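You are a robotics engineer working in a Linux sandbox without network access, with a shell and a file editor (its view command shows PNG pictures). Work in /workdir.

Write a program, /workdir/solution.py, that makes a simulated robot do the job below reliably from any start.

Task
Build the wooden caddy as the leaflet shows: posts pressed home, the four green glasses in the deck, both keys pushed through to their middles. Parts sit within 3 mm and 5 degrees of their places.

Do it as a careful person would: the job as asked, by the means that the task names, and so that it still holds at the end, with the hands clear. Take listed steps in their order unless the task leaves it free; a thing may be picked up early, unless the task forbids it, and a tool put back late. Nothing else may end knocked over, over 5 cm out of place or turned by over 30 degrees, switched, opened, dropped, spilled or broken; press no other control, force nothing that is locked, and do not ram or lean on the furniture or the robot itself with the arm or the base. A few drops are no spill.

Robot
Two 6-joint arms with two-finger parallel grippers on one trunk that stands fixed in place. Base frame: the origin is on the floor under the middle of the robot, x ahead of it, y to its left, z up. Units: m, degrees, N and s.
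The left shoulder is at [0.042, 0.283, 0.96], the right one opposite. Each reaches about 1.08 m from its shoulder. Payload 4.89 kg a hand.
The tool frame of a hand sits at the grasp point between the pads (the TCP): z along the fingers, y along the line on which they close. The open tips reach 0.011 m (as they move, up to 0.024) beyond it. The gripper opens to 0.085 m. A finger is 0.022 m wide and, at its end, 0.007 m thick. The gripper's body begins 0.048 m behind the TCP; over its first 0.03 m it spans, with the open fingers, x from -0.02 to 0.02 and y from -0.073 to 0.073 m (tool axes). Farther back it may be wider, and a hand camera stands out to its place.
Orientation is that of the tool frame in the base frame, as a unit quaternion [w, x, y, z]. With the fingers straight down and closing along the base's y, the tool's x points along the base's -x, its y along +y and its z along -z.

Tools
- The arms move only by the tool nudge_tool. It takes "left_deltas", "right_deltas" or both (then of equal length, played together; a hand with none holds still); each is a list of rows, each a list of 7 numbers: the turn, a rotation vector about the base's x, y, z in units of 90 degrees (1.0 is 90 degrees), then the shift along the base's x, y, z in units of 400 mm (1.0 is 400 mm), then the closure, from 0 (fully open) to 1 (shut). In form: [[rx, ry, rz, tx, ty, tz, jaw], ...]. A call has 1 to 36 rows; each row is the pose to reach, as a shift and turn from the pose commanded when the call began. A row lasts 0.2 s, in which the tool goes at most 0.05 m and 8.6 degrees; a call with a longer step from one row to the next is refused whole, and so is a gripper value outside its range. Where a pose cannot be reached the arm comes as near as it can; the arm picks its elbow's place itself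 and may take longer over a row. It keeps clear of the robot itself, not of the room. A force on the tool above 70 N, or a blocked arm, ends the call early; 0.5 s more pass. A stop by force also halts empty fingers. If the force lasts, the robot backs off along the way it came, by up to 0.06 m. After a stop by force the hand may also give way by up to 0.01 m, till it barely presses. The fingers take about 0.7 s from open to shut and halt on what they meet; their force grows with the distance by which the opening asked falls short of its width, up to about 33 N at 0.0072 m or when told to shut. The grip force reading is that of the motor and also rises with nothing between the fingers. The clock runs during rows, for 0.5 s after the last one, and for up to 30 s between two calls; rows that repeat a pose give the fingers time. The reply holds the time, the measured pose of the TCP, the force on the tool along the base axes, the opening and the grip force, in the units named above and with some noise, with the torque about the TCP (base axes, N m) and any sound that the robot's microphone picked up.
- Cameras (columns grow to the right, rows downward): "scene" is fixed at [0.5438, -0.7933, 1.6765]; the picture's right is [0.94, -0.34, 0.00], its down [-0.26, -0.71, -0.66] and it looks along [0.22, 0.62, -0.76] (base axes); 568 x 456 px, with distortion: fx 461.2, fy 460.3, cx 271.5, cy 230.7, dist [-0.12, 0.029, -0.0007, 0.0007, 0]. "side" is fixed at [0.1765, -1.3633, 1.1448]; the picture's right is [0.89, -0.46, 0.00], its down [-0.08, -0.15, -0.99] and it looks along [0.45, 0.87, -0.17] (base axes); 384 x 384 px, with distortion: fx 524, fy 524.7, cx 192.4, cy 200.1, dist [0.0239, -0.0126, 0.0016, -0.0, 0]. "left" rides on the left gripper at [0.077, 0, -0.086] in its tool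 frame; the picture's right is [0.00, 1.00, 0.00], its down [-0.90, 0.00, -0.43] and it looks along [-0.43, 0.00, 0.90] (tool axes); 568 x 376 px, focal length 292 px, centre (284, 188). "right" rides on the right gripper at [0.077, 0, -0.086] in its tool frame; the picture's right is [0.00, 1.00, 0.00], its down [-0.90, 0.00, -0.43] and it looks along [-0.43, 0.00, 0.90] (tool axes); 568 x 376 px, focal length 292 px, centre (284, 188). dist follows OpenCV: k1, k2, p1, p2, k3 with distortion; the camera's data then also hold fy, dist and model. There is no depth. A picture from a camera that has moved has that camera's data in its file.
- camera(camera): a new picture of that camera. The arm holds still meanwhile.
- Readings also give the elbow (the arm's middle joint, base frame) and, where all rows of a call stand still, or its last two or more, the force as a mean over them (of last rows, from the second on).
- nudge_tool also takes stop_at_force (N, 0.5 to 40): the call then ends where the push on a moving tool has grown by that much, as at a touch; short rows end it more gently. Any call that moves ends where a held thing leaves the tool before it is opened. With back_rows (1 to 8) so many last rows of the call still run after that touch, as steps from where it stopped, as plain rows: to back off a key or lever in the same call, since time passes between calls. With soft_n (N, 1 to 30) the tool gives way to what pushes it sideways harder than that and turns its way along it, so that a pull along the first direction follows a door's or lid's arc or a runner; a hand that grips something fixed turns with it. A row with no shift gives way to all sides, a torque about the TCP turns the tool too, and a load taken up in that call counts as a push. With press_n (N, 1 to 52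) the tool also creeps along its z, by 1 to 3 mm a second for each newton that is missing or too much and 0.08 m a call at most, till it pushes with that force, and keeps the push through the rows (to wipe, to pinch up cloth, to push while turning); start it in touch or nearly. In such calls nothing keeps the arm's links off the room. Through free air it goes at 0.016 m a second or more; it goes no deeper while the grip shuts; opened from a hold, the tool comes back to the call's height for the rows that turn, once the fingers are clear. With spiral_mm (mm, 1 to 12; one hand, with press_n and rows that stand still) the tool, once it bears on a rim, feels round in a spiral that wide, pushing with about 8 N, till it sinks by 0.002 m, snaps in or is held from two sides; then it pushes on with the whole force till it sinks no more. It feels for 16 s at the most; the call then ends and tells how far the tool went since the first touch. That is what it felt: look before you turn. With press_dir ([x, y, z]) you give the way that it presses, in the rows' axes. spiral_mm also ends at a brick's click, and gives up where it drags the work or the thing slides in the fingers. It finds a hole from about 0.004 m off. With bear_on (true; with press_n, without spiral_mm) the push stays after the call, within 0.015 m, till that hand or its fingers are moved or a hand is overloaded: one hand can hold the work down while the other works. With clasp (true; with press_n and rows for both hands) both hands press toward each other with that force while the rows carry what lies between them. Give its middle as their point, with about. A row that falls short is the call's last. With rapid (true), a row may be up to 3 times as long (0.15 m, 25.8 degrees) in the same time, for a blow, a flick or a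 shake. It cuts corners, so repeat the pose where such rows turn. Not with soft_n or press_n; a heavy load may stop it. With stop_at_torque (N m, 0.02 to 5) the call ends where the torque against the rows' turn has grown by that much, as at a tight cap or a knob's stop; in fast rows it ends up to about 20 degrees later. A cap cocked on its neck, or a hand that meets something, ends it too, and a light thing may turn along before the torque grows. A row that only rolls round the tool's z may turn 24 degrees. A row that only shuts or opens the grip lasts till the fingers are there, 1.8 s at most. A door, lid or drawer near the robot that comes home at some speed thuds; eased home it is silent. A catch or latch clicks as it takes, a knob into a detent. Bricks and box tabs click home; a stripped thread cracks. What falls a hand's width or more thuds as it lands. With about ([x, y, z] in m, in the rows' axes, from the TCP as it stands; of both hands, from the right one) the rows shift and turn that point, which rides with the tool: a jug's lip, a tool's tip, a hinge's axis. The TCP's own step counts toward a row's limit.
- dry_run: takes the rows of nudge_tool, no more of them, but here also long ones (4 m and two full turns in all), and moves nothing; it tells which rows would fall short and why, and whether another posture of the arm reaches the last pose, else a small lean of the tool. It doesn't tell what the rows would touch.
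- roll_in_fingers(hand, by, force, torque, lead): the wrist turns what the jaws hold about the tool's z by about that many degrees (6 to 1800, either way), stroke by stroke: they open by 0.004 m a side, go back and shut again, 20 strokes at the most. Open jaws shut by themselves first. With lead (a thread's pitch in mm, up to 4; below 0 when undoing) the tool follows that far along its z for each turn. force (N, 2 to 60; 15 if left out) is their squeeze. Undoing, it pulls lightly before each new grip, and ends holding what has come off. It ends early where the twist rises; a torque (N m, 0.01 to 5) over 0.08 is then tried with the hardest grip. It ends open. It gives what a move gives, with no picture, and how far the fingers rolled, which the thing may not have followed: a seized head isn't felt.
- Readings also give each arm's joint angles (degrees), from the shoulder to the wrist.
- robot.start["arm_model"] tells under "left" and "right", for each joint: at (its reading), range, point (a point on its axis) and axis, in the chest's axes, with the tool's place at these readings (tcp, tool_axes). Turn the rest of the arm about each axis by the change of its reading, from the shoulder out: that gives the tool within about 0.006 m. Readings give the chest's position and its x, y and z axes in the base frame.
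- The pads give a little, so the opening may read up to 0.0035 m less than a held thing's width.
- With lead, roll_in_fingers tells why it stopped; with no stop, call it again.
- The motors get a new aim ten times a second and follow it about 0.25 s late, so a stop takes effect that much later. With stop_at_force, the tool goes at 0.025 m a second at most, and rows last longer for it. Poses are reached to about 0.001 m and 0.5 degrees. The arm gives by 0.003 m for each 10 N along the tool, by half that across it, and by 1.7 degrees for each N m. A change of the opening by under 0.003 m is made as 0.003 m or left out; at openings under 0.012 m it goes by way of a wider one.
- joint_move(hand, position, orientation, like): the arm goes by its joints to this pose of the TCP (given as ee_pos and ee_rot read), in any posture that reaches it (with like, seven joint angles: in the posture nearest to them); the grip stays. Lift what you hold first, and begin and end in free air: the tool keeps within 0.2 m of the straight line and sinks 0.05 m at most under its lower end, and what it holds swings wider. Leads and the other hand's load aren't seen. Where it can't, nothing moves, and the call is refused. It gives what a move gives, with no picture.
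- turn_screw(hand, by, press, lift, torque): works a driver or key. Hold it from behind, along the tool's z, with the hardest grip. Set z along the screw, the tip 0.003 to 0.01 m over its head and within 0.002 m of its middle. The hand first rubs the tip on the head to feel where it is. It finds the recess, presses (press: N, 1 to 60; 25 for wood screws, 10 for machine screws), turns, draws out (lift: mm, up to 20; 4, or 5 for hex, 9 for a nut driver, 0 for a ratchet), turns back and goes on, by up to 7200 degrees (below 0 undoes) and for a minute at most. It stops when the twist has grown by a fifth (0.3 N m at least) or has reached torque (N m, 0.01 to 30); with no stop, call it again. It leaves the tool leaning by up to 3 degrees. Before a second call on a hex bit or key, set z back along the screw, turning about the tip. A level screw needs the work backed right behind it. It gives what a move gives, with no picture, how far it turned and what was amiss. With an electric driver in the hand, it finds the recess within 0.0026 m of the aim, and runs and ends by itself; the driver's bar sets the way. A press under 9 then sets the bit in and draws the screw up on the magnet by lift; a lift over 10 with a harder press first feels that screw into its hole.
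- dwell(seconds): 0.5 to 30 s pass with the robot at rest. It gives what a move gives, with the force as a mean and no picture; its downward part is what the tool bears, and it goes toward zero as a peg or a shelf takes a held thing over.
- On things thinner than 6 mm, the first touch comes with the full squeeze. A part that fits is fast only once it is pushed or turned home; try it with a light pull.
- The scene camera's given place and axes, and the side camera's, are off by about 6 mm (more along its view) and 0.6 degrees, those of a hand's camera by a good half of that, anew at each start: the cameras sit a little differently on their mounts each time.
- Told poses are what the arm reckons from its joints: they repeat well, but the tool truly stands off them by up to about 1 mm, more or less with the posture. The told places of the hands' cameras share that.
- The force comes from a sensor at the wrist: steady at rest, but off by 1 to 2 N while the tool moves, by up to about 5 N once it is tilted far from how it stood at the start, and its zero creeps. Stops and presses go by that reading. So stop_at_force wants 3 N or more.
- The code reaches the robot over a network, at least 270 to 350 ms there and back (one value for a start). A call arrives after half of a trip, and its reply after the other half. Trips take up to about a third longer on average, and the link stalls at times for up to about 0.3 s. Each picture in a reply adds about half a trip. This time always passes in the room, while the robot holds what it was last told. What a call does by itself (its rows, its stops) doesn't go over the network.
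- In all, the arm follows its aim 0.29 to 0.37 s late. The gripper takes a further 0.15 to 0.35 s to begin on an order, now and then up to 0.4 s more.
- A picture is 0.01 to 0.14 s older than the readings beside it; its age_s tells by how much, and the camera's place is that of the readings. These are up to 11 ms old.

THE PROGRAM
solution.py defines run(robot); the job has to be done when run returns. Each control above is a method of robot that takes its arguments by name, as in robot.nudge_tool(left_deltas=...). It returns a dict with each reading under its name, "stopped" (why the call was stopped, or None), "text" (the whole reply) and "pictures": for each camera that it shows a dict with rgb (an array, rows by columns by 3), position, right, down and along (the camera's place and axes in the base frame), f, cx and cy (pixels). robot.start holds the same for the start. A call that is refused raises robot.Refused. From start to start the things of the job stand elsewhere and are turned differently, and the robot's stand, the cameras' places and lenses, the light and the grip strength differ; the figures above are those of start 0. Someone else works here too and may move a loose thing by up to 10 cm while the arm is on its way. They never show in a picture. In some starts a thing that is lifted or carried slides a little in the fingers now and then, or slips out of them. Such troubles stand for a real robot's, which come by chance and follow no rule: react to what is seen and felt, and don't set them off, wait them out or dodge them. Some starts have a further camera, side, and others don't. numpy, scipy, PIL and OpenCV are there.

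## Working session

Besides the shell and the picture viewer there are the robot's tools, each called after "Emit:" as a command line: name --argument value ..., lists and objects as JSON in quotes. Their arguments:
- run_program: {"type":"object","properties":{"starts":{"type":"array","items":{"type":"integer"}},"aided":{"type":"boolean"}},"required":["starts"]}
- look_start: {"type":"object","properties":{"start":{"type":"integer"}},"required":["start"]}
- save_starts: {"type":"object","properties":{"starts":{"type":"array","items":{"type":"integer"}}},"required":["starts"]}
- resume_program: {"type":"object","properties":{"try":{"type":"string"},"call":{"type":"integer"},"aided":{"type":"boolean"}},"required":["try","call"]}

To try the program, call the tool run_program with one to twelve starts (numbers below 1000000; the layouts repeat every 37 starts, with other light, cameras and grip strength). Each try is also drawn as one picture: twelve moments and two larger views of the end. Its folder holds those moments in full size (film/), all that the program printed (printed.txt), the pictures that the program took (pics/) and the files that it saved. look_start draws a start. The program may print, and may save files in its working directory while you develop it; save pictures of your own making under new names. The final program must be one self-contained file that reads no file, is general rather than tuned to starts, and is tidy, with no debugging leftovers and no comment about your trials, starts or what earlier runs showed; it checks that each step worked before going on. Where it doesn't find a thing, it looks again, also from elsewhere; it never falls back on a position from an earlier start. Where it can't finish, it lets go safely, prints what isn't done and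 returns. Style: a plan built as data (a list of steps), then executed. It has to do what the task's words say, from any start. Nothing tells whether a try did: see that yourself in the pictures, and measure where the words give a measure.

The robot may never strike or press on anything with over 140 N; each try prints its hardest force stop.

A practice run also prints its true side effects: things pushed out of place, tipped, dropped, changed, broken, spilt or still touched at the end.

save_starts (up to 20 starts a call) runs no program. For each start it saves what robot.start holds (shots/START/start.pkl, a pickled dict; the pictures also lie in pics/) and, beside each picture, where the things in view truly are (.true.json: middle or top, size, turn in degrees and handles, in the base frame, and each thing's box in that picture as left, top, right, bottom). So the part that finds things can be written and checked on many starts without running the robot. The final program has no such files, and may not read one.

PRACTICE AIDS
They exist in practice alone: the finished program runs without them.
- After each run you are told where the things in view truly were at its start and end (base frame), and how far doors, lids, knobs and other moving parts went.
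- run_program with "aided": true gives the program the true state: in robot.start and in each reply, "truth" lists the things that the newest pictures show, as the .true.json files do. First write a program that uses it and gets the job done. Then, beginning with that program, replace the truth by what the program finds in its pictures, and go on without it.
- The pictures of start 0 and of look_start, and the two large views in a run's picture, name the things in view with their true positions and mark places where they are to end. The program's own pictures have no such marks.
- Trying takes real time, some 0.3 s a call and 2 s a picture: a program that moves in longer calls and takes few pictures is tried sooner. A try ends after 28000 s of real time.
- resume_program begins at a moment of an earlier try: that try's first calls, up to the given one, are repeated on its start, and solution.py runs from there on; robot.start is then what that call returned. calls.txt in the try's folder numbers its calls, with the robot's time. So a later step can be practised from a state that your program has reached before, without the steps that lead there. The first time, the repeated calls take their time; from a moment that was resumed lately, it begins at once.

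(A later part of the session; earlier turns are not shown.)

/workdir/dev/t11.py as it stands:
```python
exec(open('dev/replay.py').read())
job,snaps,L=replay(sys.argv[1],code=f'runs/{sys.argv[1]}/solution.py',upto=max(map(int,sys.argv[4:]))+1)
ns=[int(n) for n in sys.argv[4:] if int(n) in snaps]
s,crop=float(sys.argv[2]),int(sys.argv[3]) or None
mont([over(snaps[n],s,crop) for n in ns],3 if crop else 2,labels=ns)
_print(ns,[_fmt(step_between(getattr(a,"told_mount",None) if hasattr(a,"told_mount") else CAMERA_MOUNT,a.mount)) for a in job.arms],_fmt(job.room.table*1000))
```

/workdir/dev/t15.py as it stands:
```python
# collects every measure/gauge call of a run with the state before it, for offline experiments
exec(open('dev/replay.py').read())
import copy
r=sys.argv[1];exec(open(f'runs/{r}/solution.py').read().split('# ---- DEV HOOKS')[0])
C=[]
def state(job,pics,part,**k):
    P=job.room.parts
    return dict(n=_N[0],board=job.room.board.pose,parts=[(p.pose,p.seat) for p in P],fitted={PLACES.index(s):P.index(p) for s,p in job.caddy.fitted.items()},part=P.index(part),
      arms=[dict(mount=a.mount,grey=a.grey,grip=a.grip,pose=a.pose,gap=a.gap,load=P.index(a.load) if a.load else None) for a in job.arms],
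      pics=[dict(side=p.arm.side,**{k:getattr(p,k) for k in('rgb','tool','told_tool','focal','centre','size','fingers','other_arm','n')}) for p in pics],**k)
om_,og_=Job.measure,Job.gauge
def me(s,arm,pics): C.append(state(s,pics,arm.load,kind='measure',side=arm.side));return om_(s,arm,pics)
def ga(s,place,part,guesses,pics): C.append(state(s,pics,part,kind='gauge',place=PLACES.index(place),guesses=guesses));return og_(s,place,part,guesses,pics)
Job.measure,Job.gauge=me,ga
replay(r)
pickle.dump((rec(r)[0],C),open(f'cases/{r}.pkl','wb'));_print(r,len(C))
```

Emit:
run_program --starts '[45,62,96,103,69,41,44,47]'

```text
start 45: the program ran to its end; ended at 887 s after 318 calls; force stops 0; side effects: none; picture: runs/018_start45/film.png
truly, at the start (base frame, m): pale key middle [0.79, 0.315, 0.784], turned -90.0 degrees; pale key middle [0.79, 0.255, 0.784], turned -90.0 degrees; caddy deck middle [0.635, 0.03, 0.783], turned -90.0 degrees; caddy handle middle [0.555, 0.03, 0.785], turned -90.0 degrees; green shot glass middle [0.626, -0.348, 0.781], turned -175.0 degrees; green shot glass middle [0.735, -0.204, 0.801], turned -141.0 degrees; green shot glass middle [0.677, -0.357, 0.781], turned 4.0 degrees; green shot glass middle [0.784, -0.29, 0.801], turned 72.0 degrees; caddy post middle [0.618, 0.325, 0.778], turned -2.0 degrees; caddy post middle [0.618, 0.247, 0.778], turned -2.0 degrees; long grey work board middle [0.68, 0.03, 0.769], turned -90.0 degrees; table carton front wall middle [0.879, 0.21, 0.795], turned to -0.0 degrees (shut 0.0, open 90.0); table carton top flap middle [0.905, 0.21, 0.828], turned to -0.0 degrees (shut 0.0, open 100.0); caddy base middle [0.75, 0.03, 0.779], turned -90.0 degrees; table carton slotted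 tuck middle [0.932, 0.21, 0.818], turned to 0.0 degrees (shut 0.0, open 80.0); shot glass middle [0.96, 0.287, 0.794], turned -90.0 degrees
truly, at the end (base frame, m): pale key middle [0.751, 0.166, 0.928], turned -90.0 degrees; pale key middle [0.75, -0.106, 0.928], turned -91.0 degrees; caddy deck middle [0.75, 0.03, 0.819], turned -90.0 degrees; caddy handle middle [0.751, 0.03, 0.917], turned -90.0 degrees; green shot glass middle [0.751, 0.001, 0.821], turned -179.0 degrees; green shot glass middle [0.751, 0.117, 0.821], turned -111.0 degrees; green shot glass middle [0.75, -0.056, 0.821], turned 90.0 degrees; green shot glass middle [0.752, 0.059, 0.821], turned 102.0 degrees; caddy post middle [0.75, -0.106, 0.862], turned -90.0 degrees; caddy post middle [0.75, 0.166, 0.862], turned -90.0 degrees
truly, parts that move: table carton front wall turns from 0 (shut) to 90 (open) degrees: -0 at the start, -0 to -0 on the way, -0 at the end; table carton top flap turns from 0 (shut) to 100 (open) degrees: -0 at the start, -0 to -0 on the way, -0 at the end; table carton slotted tuck turns from 0 (shut) to 80 (open) degrees: 0 at the start, 0 to 0 on the way, 0 at the end; kitchen scale tare button slides from 0 (shut) to 2 (open) mm: -0 at the start, -0 to -0 on the way, -0 at the end
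The caddy is built.

start 62: the program ran to its end; ended at 915 s after 322 calls; force stops 0; side effects: none; picture: runs/018_start62/film.png
truly, at the start (base frame, m): pale key middle [0.79, 0.365, 0.784], turned -90.0 degrees; pale key middle [0.79, 0.305, 0.784], turned -90.0 degrees; caddy deck middle [0.635, 0.08, 0.783], turned -90.0 degrees; caddy handle middle [0.555, 0.08, 0.785], turned -90.0 degrees; green shot glass middle [0.616, -0.17, 0.801], turned 18.0 degrees; green shot glass middle [0.789, -0.169, 0.801], turned 84.0 degrees; green shot glass middle [0.755, -0.307, 0.781], turned -1.0 degrees; green shot glass middle [0.698, -0.313, 0.781], turned 7.0 degrees; caddy post middle [0.618, 0.375, 0.778], turned -3.0 degrees; caddy post middle [0.618, 0.297, 0.778], turned -3.0 degrees; long grey work board middle [0.68, 0.08, 0.769], turned -90.0 degrees; caddy base middle [0.75, 0.08, 0.779], turned -90.0 degrees; table carton front wall middle [0.879, 0.26, 0.795], turned to -0.0 degrees (shut 0.0, open 90.0); table carton top flap middle [0.905, 0.26, 0.828], turned to -0.0 degrees (shut 0.0, open 100.0)
truly, at the end (base frame, m): pale key middle [0.751, 0.216, 0.928], turned -90.0 degrees; pale key middle [0.751, -0.056, 0.928], turned -90.0 degrees; caddy deck middle [0.751, 0.08, 0.819], turned -90.0 degrees; caddy handle middle [0.75, 0.08, 0.917], turned -90.0 degrees; green shot glass middle [0.751, 0.167, 0.821], turned 48.0 degrees; green shot glass middle [0.75, 0.108, 0.821], turned 114.0 degrees; green shot glass middle [0.751, -0.006, 0.821], turned 0.0 degrees; green shot glass middle [0.75, 0.051, 0.821], turned 86.0 degrees; caddy post middle [0.75, -0.056, 0.862], turned -90.0 degrees; caddy post middle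 [0.75, 0.216, 0.862], turned -90.0 degrees
truly, parts that move: table carton front wall turns from 0 (shut) to 90 (open) degrees: -0 at the start, -0 to -0 on the way, -0 at the end; table carton top flap turns from 0 (shut) to 100 (open) degrees: -0 at the start, -0 to -0 on the way, -0 at the end; kitchen scale tare button slides from 0 (shut) to 2 (open) mm: -0 at the start, -0 to -0 on the way, -0 at the end; table carton slotted tuck turns from 0 (shut) to 80 (open) degrees: 0 at the start, 0 to 0 on the way, 0 at the end
The caddy is built.

start 96: the program ran to its end; ended at 813 s after 301 calls; force stops 0; side effects: none; picture: runs/018_start96/film.png
truly, at the start (base frame, m): pale key middle [0.84, 0.265, 0.784], turned -90.0 degrees; pale key middle [0.84, 0.205, 0.784], turned -90.0 degrees; caddy deck middle [0.685, -0.02, 0.783], turned -90.0 degrees; caddy handle middle [0.605, -0.02, 0.785], turned -90.0 degrees; green shot glass middle [0.564, -0.309, 0.801], turned -14.0 degrees; green shot glass middle [0.743, -0.238, 0.801], turned -88.0 degrees; green shot glass middle [0.8, -0.413, 0.781], turned 173.0 degrees; green shot glass middle [0.739, -0.414, 0.781], turned 8.0 degrees; caddy post middle [0.668, 0.275, 0.778], turned -2.0 degrees; caddy post middle [0.668, 0.197, 0.778], turned -2.0 degrees; kitchen scale tare button middle [0.844, 0.395, 0.779], slid to -0.0 (shut 0.0, open 0.002); table carton front wall middle [0.929, 0.16, 0.795], turned to -0.0 degrees (shut 0.0, open 90.0); long grey work board middle [0.73, -0.02, 0.769], turned -90.0 degrees; table carton top flap middle [0.955, 0.16, 0.828], turned to -0.0 degrees (shut 0.0, open 100.0); kitchen scale middle [0.93, 0.45, 0.769], turned -90.0 degrees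; caddy base middle [0.8, -0.02, 0.779], turned -90.0 degrees
truly, at the end (base frame, m): pale key middle [0.8, 0.116, 0.928], turned -90.0 degrees; pale key middle [0.799, -0.156, 0.928], turned -90.0 degrees; caddy deck middle [0.8, -0.02, 0.819], turned -90.0 degrees; caddy handle middle [0.801, -0.02, 0.917], turned -90.0 degrees; green shot glass middle [0.8, 0.066, 0.821], turned 16.0 degrees; green shot glass middle [0.801, 0.008, 0.821], turned -74.0 degrees; green shot glass middle [0.8, -0.047, 0.821], turned 173.0 degrees; green shot glass middle [0.8, -0.105, 0.821], turned 7.0 degrees; caddy post middle [0.8, -0.156, 0.862], turned -90.0 degrees; caddy post middle [0.8, 0.116, 0.862], turned -90.0 degrees
truly, parts that move: kitchen scale tare button slides from 0 (shut) to 2 (open) mm: -0 at the start, -0 to -0 on the way, -0 at the end; table carton front wall turns from 0 (shut) to 90 (open) degrees: -0 at the start, -0 to -0 on the way, -0 at the end; table carton top flap turns from 0 (shut) to 100 (open) degrees: -0 at the start, -0 to -0 on the way, -0 at the end; table carton slotted tuck turns from 0 (shut) to 80 (open) degrees: 0 at the start, 0 to 0 on the way, 0 at the end
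The caddy is built.

start 103: the program ran to its end; ended at 723 s after 262 calls; force stops 6, the hardest at 104 N; side effects: caddy post0 is still touched; caddy deck is still touched; picture: runs/018_start103/film.png
truly, at the start (base frame, m): pale key middle [0.89, 0.315, 0.784], turned -90.0 degrees; pale key middle [0.89, 0.255, 0.784], turned -90.0 degrees; caddy deck middle [0.735, 0.03, 0.783], turned -90.0 degrees; caddy handle middle [0.655, 0.03, 0.785], turned -90.0 degrees; green shot glass middle [0.662, -0.287, 0.801], turned -51.0 degrees; green shot glass middle [0.91, -0.359, 0.781], turned -2.0 degrees; green shot glass middle [0.742, -0.213, 0.801], turned -98.0 degrees; green shot glass middle [0.752, -0.359, 0.781], turned 17.0 degrees; caddy post middle [0.718, 0.325, 0.778], turned -2.0 degrees; caddy post middle [0.718, 0.247, 0.778], turned -2.0 degrees; long grey work board middle [0.78, 0.03, 0.769], turned -90.0 degrees; caddy base middle [0.85, 0.03, 0.779], turned -90.0 degrees
truly, at the end (base frame, m): pale key middle [0.89, 0.315, 0.784], turned -90.0 degrees; pale key middle [0.89, 0.255, 0.784], turned -90.0 degrees; caddy deck middle [0.812, -0.301, 0.817], turned -42.0 degrees; caddy handle middle [0.639, 0.027, 0.785], turned -99.0 degrees; green shot glass middle [0.746, -0.245, 0.822], turned 25.0 degrees; green shot glass middle [0.952, -0.321, 0.792], turned 115.0 degrees; green shot glass middle [0.789, -0.283, 0.82], turned -23.0 degrees; green shot glass middle [0.833, -0.322, 0.818], turned -81.0 degrees; caddy post middle [0.913, -0.394, 0.855], turned -42.0 degrees; caddy post middle [0.711, -0.213, 0.865], turned -42.0 degrees; caddy base middle [0.812, -0.299, 0.777], turned -42.0 degrees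; caddy leaflet middle [1.07, -0.35, 0.893], turned -90.0 degrees; coaster middle [1.25, -0.4, 0.763], turned -90.0 degrees; index card middle [1.25, -0.25, 0.76], turned -86.0 degrees; long grey work board middle [0.78, 0.03, 0.769], turned -90.0 degrees
truly, parts that move: kitchen scale tare button slides from 0 (shut) to 2 (open) mm: -0 at the start, -0 to -0 on the way, -0 at the end; table carton front wall turns from 0 (shut) to 90 (open) degrees: -0 at the start, -0 to -0 on the way, -0 at the end; table carton top flap turns from 0 (shut) to 100 (open) degrees: -0 at the start, -0 to -0 on the way, -0 at the end; table carton slotted tuck turns from 0 (shut) to 80 (open) degrees: 0 at the start, 0 to 0 on the way, 0 at the end
put glass 1 in the deck: the glass does not sit in its place
put glass 4 in the deck: the caddy is not where it was
put glass 4 in the deck: the right arm stopped short
put glass 4 in the deck: the right arm stopped short
put glass 4 in the deck: the right arm stopped short
put glass 4 in the deck: the right arm stopped short
put glass 4 in the deck: the right arm stopped short
put glass 4 in the deck: the right arm stopped short
put glass 4 in the deck: the right arm stopped short
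take the hands away: the right arm stopped short
take the hands away: the right arm stopped short
take the hands away: the right arm stopped short
take the hands away: the right arm stopped short
take the hands away: the right arm stopped short
take the hands away: the right arm stopped short
take the hands away: the right arm stopped short
take the hands away: the right arm stopped short
Not done: put glass 4 in the deck; lay the handle on the posts; push the left key through; push the right key through; check the left key again; take the hands away

start 69: the program ran to its end; ended at 859 s after 311 calls; force stops 0; side effects: none; picture: runs/018_start69/film.png
truly, at the start (base frame, m): pale key middle [0.89, 0.265, 0.784], turned -90.0 degrees; pale key middle [0.89, 0.205, 0.784], turned -90.0 degrees; caddy deck middle [0.735, -0.02, 0.783], turned -90.0 degrees; caddy handle middle [0.655, -0.02, 0.785], turned -90.0 degrees; green shot glass middle [0.874, -0.341, 0.801], turned 93.0 degrees; green shot glass middle [0.749, -0.299, 0.801], turned -54.0 degrees; green shot glass middle [0.66, -0.232, 0.801], turned -161.0 degrees; green shot glass middle [0.835, -0.228, 0.801], turned 42.0 degrees; caddy post middle [0.718, 0.275, 0.778], turned 6.0 degrees; caddy post middle [0.718, 0.197, 0.778], turned 6.0 degrees; long grey work board middle [0.78, -0.02, 0.769], turned -90.0 degrees; caddy base middle [0.85, -0.02, 0.779], turned -90.0 degrees
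truly, at the end (base frame, m): pale key middle [0.851, 0.115, 0.928], turned -90.0 degrees; pale key middle [0.851, -0.156, 0.928], turned -90.0 degrees; caddy deck middle [0.85, -0.02, 0.819], turned -90.0 degrees; caddy handle middle [0.85, -0.02, 0.917], turned -90.0 degrees; green shot glass middle [0.85, -0.106, 0.821], turned 108.0 degrees; green shot glass middle [0.851, 0.009, 0.821], turned -25.0 degrees; green shot glass middle [0.851, 0.066, 0.821], turned -130.0 degrees; green shot glass middle [0.851, -0.05, 0.821], turned 57.0 degrees; caddy post middle [0.85, 0.116, 0.862], turned -90.0 degrees; caddy post middle [0.85, -0.156, 0.862], turned -90.0 degrees; fragile label middle [0.457, 0.797, 0.815], turned 0.0 degrees
truly, parts that move: kitchen scale tare button slides from 0 (shut) to 2 (open) mm: -0 at the start, -0 to -0 on the way, -0 at the end; table carton front wall turns from 0 (shut) to 90 (open) degrees: -0 at the start, -0 to -0 on the way, -0 at the end; table carton top flap turns from 0 (shut) to 100 (open) degrees: -0 at the start, -0 to -0 on the way, -0 at the end; table carton slotted tuck turns from 0 (shut) to 80 (open) degrees: 0 at the start, 0 to 0 on the way, 0 at the end
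stand the right post in the base: the post slipped out of the fingers
The caddy is built.

start 41: the program ran to its end; ended at 620 s after 139 calls; force stops 0; side effects: none; picture: runs/018_start41/film.png
truly, at the start (base frame, m): pale key middle [0.74, 0.365, 0.784], turned -90.0 degrees; pale key middle [0.74, 0.305, 0.784], turned -90.0 degrees; caddy deck middle [0.585, 0.08, 0.783], turned -90.0 degrees; caddy handle middle [0.505, 0.08, 0.785], turned -90.0 degrees; green shot glass middle [0.47, -0.215, 0.801], turned -37.0 degrees; green shot glass middle [0.641, -0.129, 0.801], turned 161.0 degrees; green shot glass middle [0.565, -0.307, 0.781], turned -37.0 degrees; green shot glass middle [0.715, -0.214, 0.801], turned -16.0 degrees; caddy post middle [0.568, 0.375, 0.778], turned 2.0 degrees; caddy post middle [0.568, 0.297, 0.778], turned 2.0 degrees; caddy leaflet middle [0.932, -0.314, 0.893], turned -92.0 degrees; caddy base middle [0.7, 0.08, 0.779], turned -90.0 degrees; long grey work board middle [0.63, 0.08, 0.769], turned -90.0 degrees; kitchen scale tare button middle [0.744, 0.495, 0.779], slid to -0.0 (shut 0.0, open 0.002)
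truly, at the end (base frame, m): pale key middle [0.74, 0.365, 0.784], turned -90.0 degrees; pale key middle [0.74, 0.305, 0.784], turned -90.0 degrees; caddy deck middle [0.585, 0.08, 0.783], turned -90.0 degrees; caddy handle middle [0.505, 0.08, 0.785], turned -90.0 degrees; green shot glass middle [0.47, -0.215, 0.801], turned -37.0 degrees; green shot glass middle [0.641, -0.129, 0.801], turned 161.0 degrees; green shot glass middle [0.565, -0.307, 0.781], turned -37.0 degrees; green shot glass middle [0.715, -0.214, 0.801], turned -16.0 degrees; caddy post middle [0.7, -0.056, 0.862], turned -90.0 degrees; caddy post middle [0.7, 0.216, 0.862], turned -90.0 degrees
truly, parts that move: kitchen scale tare button slides from 0 (shut) to 2 (open) mm: -0 at the start, -0 to -0 on the way, -0 at the end; table carton top flap turns from 0 (shut) to 100 (open) degrees: -0 at the start, -0 to -0 on the way, -0 at the end; table carton front wall turns from 0 (shut) to 90 (open) degrees: -0 at the start, -0 to -0 on the way, -0 at the end; table carton slotted tuck turns from 0 (shut) to 80 (open) degrees: 0 at the start, 0 to 0 on the way, 0 at the end
lower the deck over the posts: no hand can get a grip on the deck
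lower the deck over the posts: no hand can get a grip on the deck
lower the deck over the posts: no hand can get a grip on the deck
lower the deck over the posts: no hand can get a grip on the deck
lower the deck over the posts: no hand can get a grip on the deck
lower the deck over the posts: no hand can get a grip on the deck
lower the deck over the posts: no hand can get a grip on the deck
lower the deck over the posts: no hand can get a grip on the deck
Not done: lower the deck over the posts; put glass 1 in the deck; put glass 2 in the deck; put glass 3 in the deck; put glass 4 in the deck; lay the handle on the posts; push the left key through; push the right key through; check the left key again; take the hands away

start 44: the program ran to its end; ended at 843 s after 303 calls; force stops 0; side effects: none; picture: runs/018_start44/film.png
truly, at the start (base frame, m): pale key middle [0.84, 0.265, 0.784], turned -90.0 degrees; pale key middle [0.84, 0.205, 0.784], turned -90.0 degrees; caddy deck middle [0.685, -0.02, 0.783], turned -90.0 degrees; caddy handle middle [0.605, -0.02, 0.785], turned -90.0 degrees; green shot glass middle [0.603, -0.332, 0.801], turned -120.0 degrees; green shot glass middle [0.766, -0.343, 0.801], turned -17.0 degrees; green shot glass middle [0.69, -0.3, 0.801], turned -121.0 degrees; green shot glass middle [0.785, -0.247, 0.801], turned 83.0 degrees; caddy post middle [0.668, 0.275, 0.778], turned 7.0 degrees; caddy post middle [0.668, 0.197, 0.778], turned 7.0 degrees; long grey work board middle [0.73, -0.02, 0.769], turned -90.0 degrees; kitchen scale tare button middle [0.844, 0.395, 0.779], slid to -0.0 (shut 0.0, open 0.002); caddy base middle [0.8, -0.02, 0.779], turned -90.0 degrees; table carton front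 wall middle [0.929, 0.16, 0.795], turned to -0.0 degrees (shut 0.0, open 90.0); table carton top flap middle [0.955, 0.16, 0.828], turned to -0.0 degrees (shut 0.0, open 100.0)
truly, at the end (base frame, m): pale key middle [0.801, 0.116, 0.928], turned -90.0 degrees; pale key middle [0.801, -0.156, 0.928], turned -92.0 degrees; caddy deck middle [0.8, -0.02, 0.819], turned -90.0 degrees; caddy handle middle [0.8, -0.02, 0.917], turned -90.0 degrees; green shot glass middle [0.799, 0.067, 0.821], turned -90.0 degrees; green shot glass middle [0.8, -0.05, 0.821], turned 13.0 degrees; green shot glass middle [0.8, 0.009, 0.821], turned -91.0 degrees; green shot glass middle [0.8, -0.106, 0.821], turned 99.0 degrees; caddy post middle [0.8, -0.156, 0.862], turned -90.0 degrees; caddy post middle [0.8, 0.116, 0.862], turned -90.0 degrees; fragile label middle [0.407, 0.797, 0.815], turned 0.0 degrees
truly, parts that move: kitchen scale tare button slides from 0 (shut) to 2 (open) mm: -0 at the start, -0 to -0 on the way, -0 at the end; table carton front wall turns from 0 (shut) to 90 (open) degrees: -0 at the start, -0 to -0 on the way, -0 at the end; table carton top flap turns from 0 (shut) to 100 (open) degrees: -0 at the start, -0 to -0 on the way, -0 at the end; table carton slotted tuck turns from 0 (shut) to 80 (open) degrees: 0 at the start, 0 to 0 on the way, 0 at the end
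The caddy is built.

start 47: the program ran to its end; ended at 810 s after 298 calls; force stops 0; side effects: none; picture: runs/018_start47/film.png
truly, at the start (base frame, m): pale key middle [0.84, 0.315, 0.784], turned -90.0 degrees; pale key middle [0.84, 0.255, 0.784], turned -90.0 degrees; caddy deck middle [0.685, 0.03, 0.783], turned -90.0 degrees; caddy handle middle [0.605, 0.03, 0.785], turned -90.0 degrees; green shot glass middle [0.864, -0.288, 0.801], turned 156.0 degrees; green shot glass middle [0.739, -0.207, 0.801], turned 28.0 degrees; green shot glass middle [0.615, -0.176, 0.801], turned 155.0 degrees; green shot glass middle [0.562, -0.279, 0.801], turned -25.0 degrees; caddy post middle [0.668, 0.325, 0.778], turned 5.0 degrees; caddy post middle [0.668, 0.247, 0.778], turned 5.0 degrees; kitchen scale tare button middle [0.844, 0.445, 0.779], slid to -0.0 (shut 0.0, open 0.002); table carton top flap middle [0.955, 0.21, 0.828], turned to -0.0 degrees (shut 0.0, open 100.0)
truly, at the end (base frame, m): pale key middle [0.802, 0.166, 0.928], turned -90.0 degrees; pale key middle [0.8, -0.106, 0.928], turned -90.0 degrees; caddy deck middle [0.8, 0.029, 0.819], turned -90.0 degrees; caddy handle middle [0.8, 0.03, 0.917], turned -90.0 degrees; green shot glass middle [0.801, -0.058, 0.821], turned 172.0 degrees; green shot glass middle [0.801, 0.0, 0.821], turned 43.0 degrees; green shot glass middle [0.802, 0.116, 0.821], turned 171.0 degrees; green shot glass middle [0.799, 0.059, 0.821], turned 5.0 degrees; caddy post middle [0.8, -0.106, 0.862], turned -90.0 degrees; caddy post middle [0.8, 0.166, 0.862], turned -90.0 degrees
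truly, parts that move: kitchen scale tare button slides from 0 (shut) to 2 (open) mm: -0 at the start, -0 to -0 on the way, -0 at the end; table carton top flap turns from 0 (shut) to 100 (open) degrees: -0 at the start, -0 to -0 on the way, -0 at the end; table carton front wall turns from 0 (shut) to 90 (open) degrees: -0 at the start, -0 to -0 on the way, -0 at the end; table carton slotted tuck turns from 0 (shut) to 80 (open) degrees: 0 at the start, 0 to 0 on the way, 0 at the end
The caddy is built.
```

```bash
cd /workdir; python3 dev/sum.py $(ls -d runs/* | tail -1 | cut -c6-8) | cut -c1-900
```

```text
018_start41 ang=0.38 base=0.68 err.p=1.6 held.p=0.63 pick.w=0.72 press=25 rock=0.1 seat.p=0.63 snaps=2
     #93 ! no hand can get a grip on the deck; #93 search 1 [deck]; #98 ! no hand can get a grip on the deck; #98 search 1 [deck]; #102 ! no hand can get a grip on the deck; #102 search 1 [deck]; #106 ! no hand can get a grip on the deck; #106 search 1 [deck]; #110 ! no hand can get a grip on the deck; #110 search 1 [deck]; #114 ! no hand can get a grip on the deck; #114 search 1 [deck]; #118 search 7 [deck]; #133 ! no hand can get a grip on the deck; #133 search 1 [deck]; #138 ! no hand can get a grip on the deck; #139 ! lower the deck over the posts; put glass 1 in the deck; put glass 2 i; 1274s
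018_start44 ang=1.4 base=0.65 err.d=0.75 err.g=1.5 err.h=0.46 err.k=1.1 err.p=1.5 held.d=0.64 held.g=0.51 held.h=0.68 held.k=0.67 held.p=0.6 pick.g=0.43 pick.k=0.54 pick.w=0.82 press=25 rock=0.25 seat.d=0.67 seat.g=0.54 seat.h=0.65 seat.k=0.53 seat.p=0.64 snaps=2
     #38 exam g 0.53; #303 ! The caddy is built.; 984s
018_start45 ang=1.2 base=0.62 err.d=0.67 err.g=0.9 err.h=1 err.k=1.3 err.p=1.2 held.d=0.52 held.g=0.5 held.h=0.7 held.k=0.63 held.p=0.66 pick.g=0.59 pick.k=0.5 pick.w=0.79 press=25 rock=0.33 seat.d=0.68 seat.g=0.59 seat.h=0.66 seat.k=0.51 seat.p=0.66 snaps=2
     #38 exam g 0.52; #318 ! The caddy is built.; 1047s
018_start47 ang=1.1 base=0.65 err.d=0.84 err.g=1.3 err.h=0.82 err.k=1.7 err.p=1.4 held.d=0.54 held.g=0.6 held.h=0.72 held.k=0.66 held.p=0.65 pick.g=0.63 pick.k=0.52 pick.w=0.83 press=25 rock=0.23 seat.d=0.67 seat.g=0.61 seat.h=0.71 seat.k=0.51 seat.p=0.67 snaps=2
     #298 ! The caddy is built.; 916s
018_start62 ang=1.2 base=0.6 err.d=0.26 err.g=2.5 err.h=0.27 err.k=2.7 err.p=2 held.d=0.54 held.g=0.55 held.h=0.69 held.k=0.66 held.p=0.64 pick.g=0.53 pick.k=0.52 pick.w=0.77 press=25 rock=1.1 seat.d=0.66 seat.g=0.61 seat.h=0.65 seat.k=0.53 seat.p=0.65 snaps=2
     #111 caught d 95.0; #322 ! The caddy is built.; 1070s
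018_start69 ang=2.3 base=0.64 err.d=0.68 err.g=2 err.h=0.65 err.k=1.2 err.p=1.5 held.d=0.65 held.g=0.52 held.h=0.57 held.k=0.63 held.p=0.53 pick.g=0.57 pick.k=0.54 pick.w=0.79 press=25 rock=0.9 seat.d=0.7 seat.g=0.56 seat.h=0.52 seat.k=0.52 seat.p=0.65 snaps=2
     #40 ! the post slipped out of the fingers; #40 search 1 [post]; #311 ! The caddy is built.; 999s
018_start96 ang=0.99 base=0.63 err.d=0.9 err.g=2.7 err.h=0.9 err.k=1.1 err.p=1.9 held.d=0.67 held.g=0.58 held.h=0.71 held.k=0.62 held.p=0.69 pick.g=0.61 pick.k=0.5 pick.w=0.81 press=25 rock=0.63 seat.d=0.61 seat.g=0.61 seat.h=0.66 seat.k=0.52 seat.p=0.66 snaps=2
     #301 ! The caddy is built.; 920s
018_start103 ang=2.3 base=0.082 err.d=0.61 err.g=1.6 err.p=1.6 held.d=0.54 held.g=0.35 held.p=0.53 pick.g=0.5 pick.w=0.79 press=25 rock=0.96 seat.d=0.66 seat.g=0.32 seat.p=0.61 snaps=2
     #38 exam g 0.57; #151 ! the glass does not sit in its place; #151 search 1 [glass]; #245 ! the caddy is not where it was; #248 STOPPED stopped in row 27 (right hand): the force on the tool pas; #248 ! the right arm stopped short; #249 STOPPED stopped in row 5 (right hand): the force on the tool pass; #249 ! the right arm stopped short; #250 STOPPED stopped in row 5 (right hand): the force on the tool pass; #250 ! the right arm stopped short; #251 HEARD heard: thud; #251 ! the right arm stopped short; #252 ! the right arm stopped short; #253 ! the right arm stopped short; #254 STOPPED stopped in row 2 (right hand): the force on the tool pass; #254 ! the right arm stopped short; #255 ! the right arm stopped short; #256 ! the right arm stopped short; #257 ! the right arm stopped short; #258 STOPPED stopped in row 2 (right hand): the force on the tool pass; #258 ! the right arm stopped 
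```

```bash
cd /workdir; sed -n '/put glass 1/,/#249/p' runs/018_start103/notes.txt | cut -c1-190; sed -n '/^ *2[34][0-9]\b/p' runs/018_start103/calls.txt | cut -c1-110 | tail -16
```

```text
#124 CHECKPOINT put glass 1 in the deck
#124 grip 1.34
#127 pick right glass 0.51 <0.18 -0.17 0.011|0.61 0.89 -0.31> p[656.7 -286.7 830.2] x[-0.91 0.00 -0.43] z[0.43 0.00 -0.91] 0.070
#131 gap 0.045 None
#136 measure [[0.62 0.68] [0.62 0.67] [0.61 0.67]] <-0.025 -0.57 -0.022|-0.47 0.55 0.30> <-0.017 -0.023 0.017|0.17 0.42 -0.093>
#140 measure [[0.48 0.67] [0.48 0.67] [0.48 0.67]] <0.078 -0.026 -0.046|0.043 0.011 -0.099> <-0.010 -0.020 -0.031|-0.15 0.067 -0.11>
#141 entry <-0.11 -0.13 -0.13|-0.066 -0.20 -0.36>
#142 slid 0.96 [-1.30 -0.30 6.10]
#147 gauge [0.33 0.29 0.29 0.19 0.17] caddy <-0.020 -0.33 -0.013|0.65 -0.17 0.096>
#147 confirm <0.78 0.26 0.011|-0.45 0.20 -0.27>
#151 gauge [0.32 0.27 0.28 0.15 0.15] caddy <-0.013 -0.20 0.11|-0.089 -0.023 0.14>
#151 confirm <0.21 0.82 -0.10|-1.18 -0.008 -1.12>
#151 PRINT put glass 1 in the deck: the glass does not sit in its place
#151 CHECKPOINT put glass 1 in the deck
#151 search 1 [glass]
#156 plausible glass 0.50 0.65 p[848.6 115.7 822.2] x[-0.00 -0.029 1.00] z[-1.00 -0.00 -0.00]
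#156 plausible glass 0.28 0.47 p[761.2 -194.0 853.1] x[0.031 0.99 0.14] z[-0.00 -0.14 0.99]
#156 plausible glass 0.28 0.32 p[739.1 -298.9 794.5] x[0.96 -0.23 0.18] z[-0.17 0.041 0.98]
#156 plausible glass 0.28 0.29 p[988.5 135.4 782.6] x[0.034 1.00 0.061] z[0.00 -0.061 1.00]
#156 grip 1.16
#158 pick left glass 0.67 <-0.16 0.059 0.039|0.029 1.02 -0.25> p[847.0 114.4 852.1] x[-0.70 -0.69 -0.19] z[0.12 0.15 -0.98] 0.070
#162 gap 0.045 None
#165 measure [[0.35 0.54] [0.34 0.55] [0.33 0.55]] <1.14 0.60 -0.18|0.58 -0.49 -1.04> <-0.00 -0.006 0.11|-0.43 -0.96 0.33>
#169 measure [[0.35 0.53] [0.35 0.54] [0.34 0.54]] <0.32 -0.076 -0.075|0.21 -0.19 -0.25> <0.023 -0.00 -0.074|0.13 0.009 0.31>
#170 entry <0.20 -0.033 0.061|0.30 0.11 -0.24>
#171 slid 1.32 [-1.50 0.40 7.90]
#176 gauge [0.38 0.34 0.34 0.15 0.15] caddy <0.005 -0.46 0.006|0.093 0.095 0.57>
#176 confirm <-0.029 0.59 0.071|-0.17 -0.63 0.37>
#181 gauge [0.47 0.42 0.41 0.16 0.15] caddy <0.008 -0.30 -0.19|-0.087 0.93 -0.58>
#181 confirm <-0.70 0.55 0.21|0.45 -0.13 0.059>
#181 CHECKPOINT put glass 2 in the deck
#181 grip 1.15
#184 pick right glass 0.63 <-0.13 0.062 -0.009|-0.23 0.42 -0.077> p[738.7 -214.8 830.9] x[-0.84 -0.48 -0.26] z[0.23 0.13 -0.97] 0.070
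#188 gap 0.045 None
#193 measure [[0.66 0.65] [0.65 0.64] [0.65 0.65]] <0.11 -0.39 -0.035|-0.89 0.085 0.50> <-0.012 -0.007 -0.075|-0.091 0.62 -0.23>
#197 measure [[0.56 0.67] [0.58 0.67] [0.58 0.66]] <0.18 -0.87 -0.058|0.46 -0.022 -1.71> <-0.00 -0.006 0.011|-0.14 -0.11 -0.046>
#198 entry <0.13 0.086 0.15|0.008 0.32 0.038>
#199 slid 1.57 [-1.80 0.00 6.50]
#204 gauge [0.53 0.48 0.47 0.17 0.15] caddy <-0.023 -0.32 -0.032|0.59 0.44 -0.69>
#204 confirm <-0.47 0.24 0.032|0.37 -0.34 0.16>
#204 CHECKPOINT put glass 3 in the deck
#204 grip 2.27
#208 pick right glass 0.66 <-0.43 0.065 0.64|0.86 0.88 -0.27> p[748.2 -387.0 789.3] x[0.081 0.56 0.83] z[0.12 0.82 -0.56] 0.070
#212 gap 0.045 None
#218 measure [[0.59 0.70] [0.60 0.70] [0.59 0.70]] <0.60 -0.93 -0.39|-0.21 0.085 -0.18> <0.022 -0.016 0.017|0.58 -0.49 -0.073>
#222 measure [[0.56 0.70] [0.56 0.70] [0.56 0.59]] <-0.021 0.29 0.033|-0.22 0.27 0.53> <0.019 -0.007 0.14|-0.42 -0.18 -0.00>
#223 entry <0.049 0.010 -0.22|-0.34 -0.43 -0.28>
#224 slid 0.31 [-1.80 0.40 4.40]
#229 gauge [0.44 0.37 0.35 0.11 0.11] caddy <-0.016 -0.96 -0.54|-0.56 -4.76 0.99>
#229 confirm <2.16 0.66 0.52|1.18 -0.86 -0.63>
#229 CHECKPOINT put glass 4 in the deck
#229 grip 2.50
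#233 pick right glass 0.50 <-0.37 -0.00 0.31|0.48 0.13 -0.33> p[910.8 -387.2 789.5] x[-0.007 0.57 0.82] z[-0.010 0.82 -0.57] 0.070
#237 gap 0.044 None
#244 measure [[0.57 0.082] [0.57 0.083] [0.57 0.053]] <0.91 0.76 -0.50|1.32 -0.35 -0.54> <-0.007 -0.00 -0.64|-2.72 -4.20 0.41>
#245 PRINT put glass 4 in the deck: the caddy is not where it was
#245 CHECKPOINT put glass 4 in the deck
#248 STOPPED stopped in row 27 (right hand): the force on the tool passed its limit at 95 N (the readings are from after the stop); the commanded pose is now the measured one
#248 PRINT put glass 4 in the deck: the right arm stopped short
#248 CHECKPOINT put glass 4 in the deck
#249 STOPPED stopped in row 5 (right hand): the force on the tool passed its limit at 104 N (the readings are from after the stop); the commanded pose is now the measured one
234 644.0 s nudge_tool
235 645.3 s nudge_tool
236 648.8 s nudge_tool
237 651.4 s nudge_tool
238 653.6 s nudge_tool
239 663.1 s nudge_tool
240 670.4 s nudge_tool
241 678.8 s nudge_tool
242 681.6 s nudge_tool
243 681.9 s camera
244 682.4 s camera
245 684.4 s nudge_tool
246 692.6 s nudge_tool
247 695.3 s nudge_tool
248 701.8 s nudge_tool
249 703.6 s nudge_tool
```

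View /workdir/runs/018_start103/film.png

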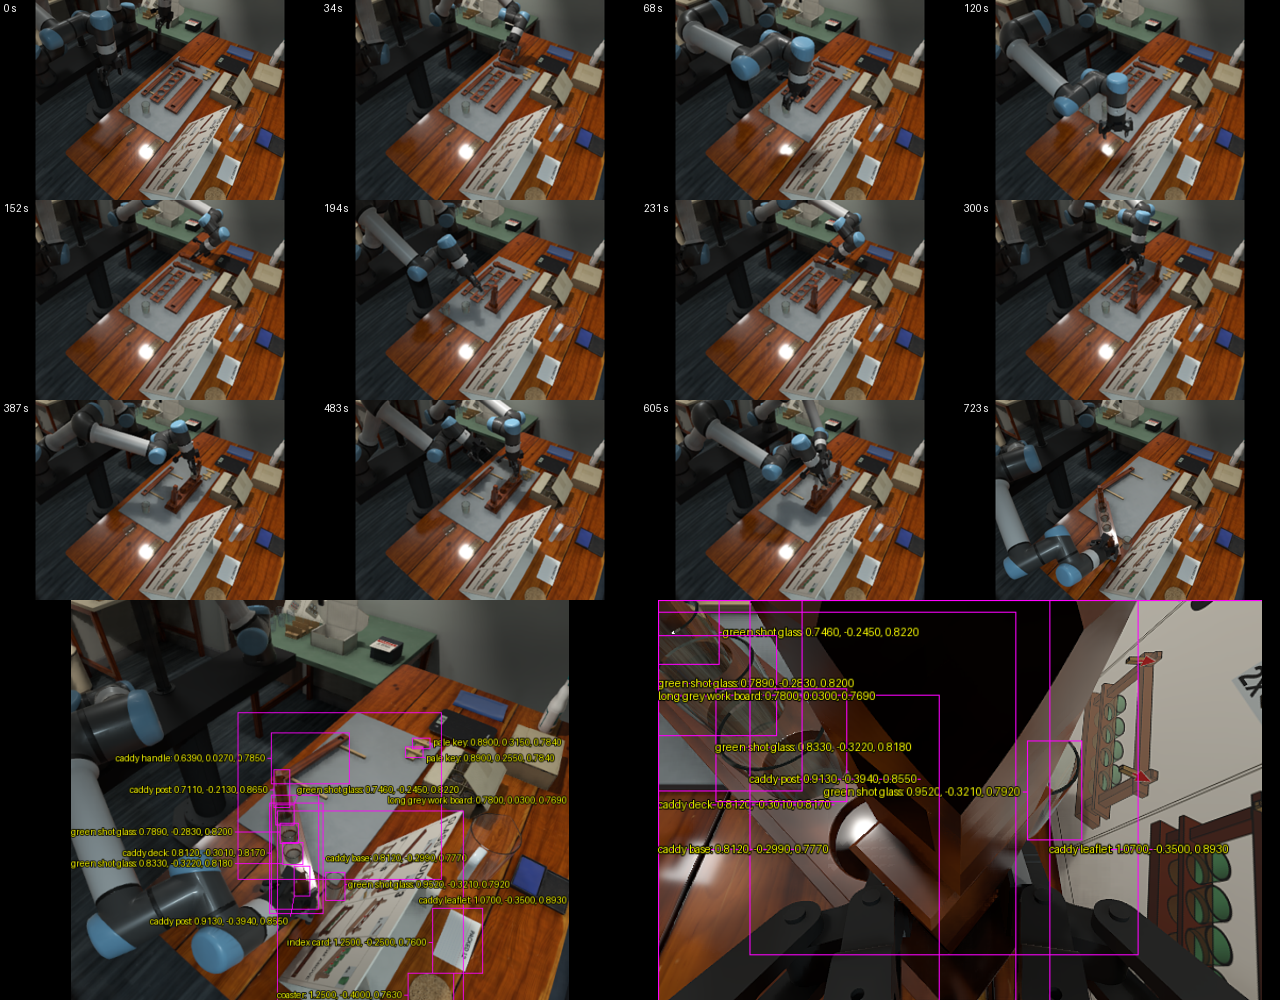

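```bash
cd /workdir; python3 dev/t11.py 018_start103 1 0 147 151 228 229 243 244; python3 dev/t15.py 018_start103
```

```text
[147, 151, 228, 229, 243, 244] ['<0.29 -0.32 -0.078|1.65 0.59 -5.86>', '<-0.21 -0.055 0.28|-2.72 2.44 -0.72>'] 760.2
018_start103 24
```

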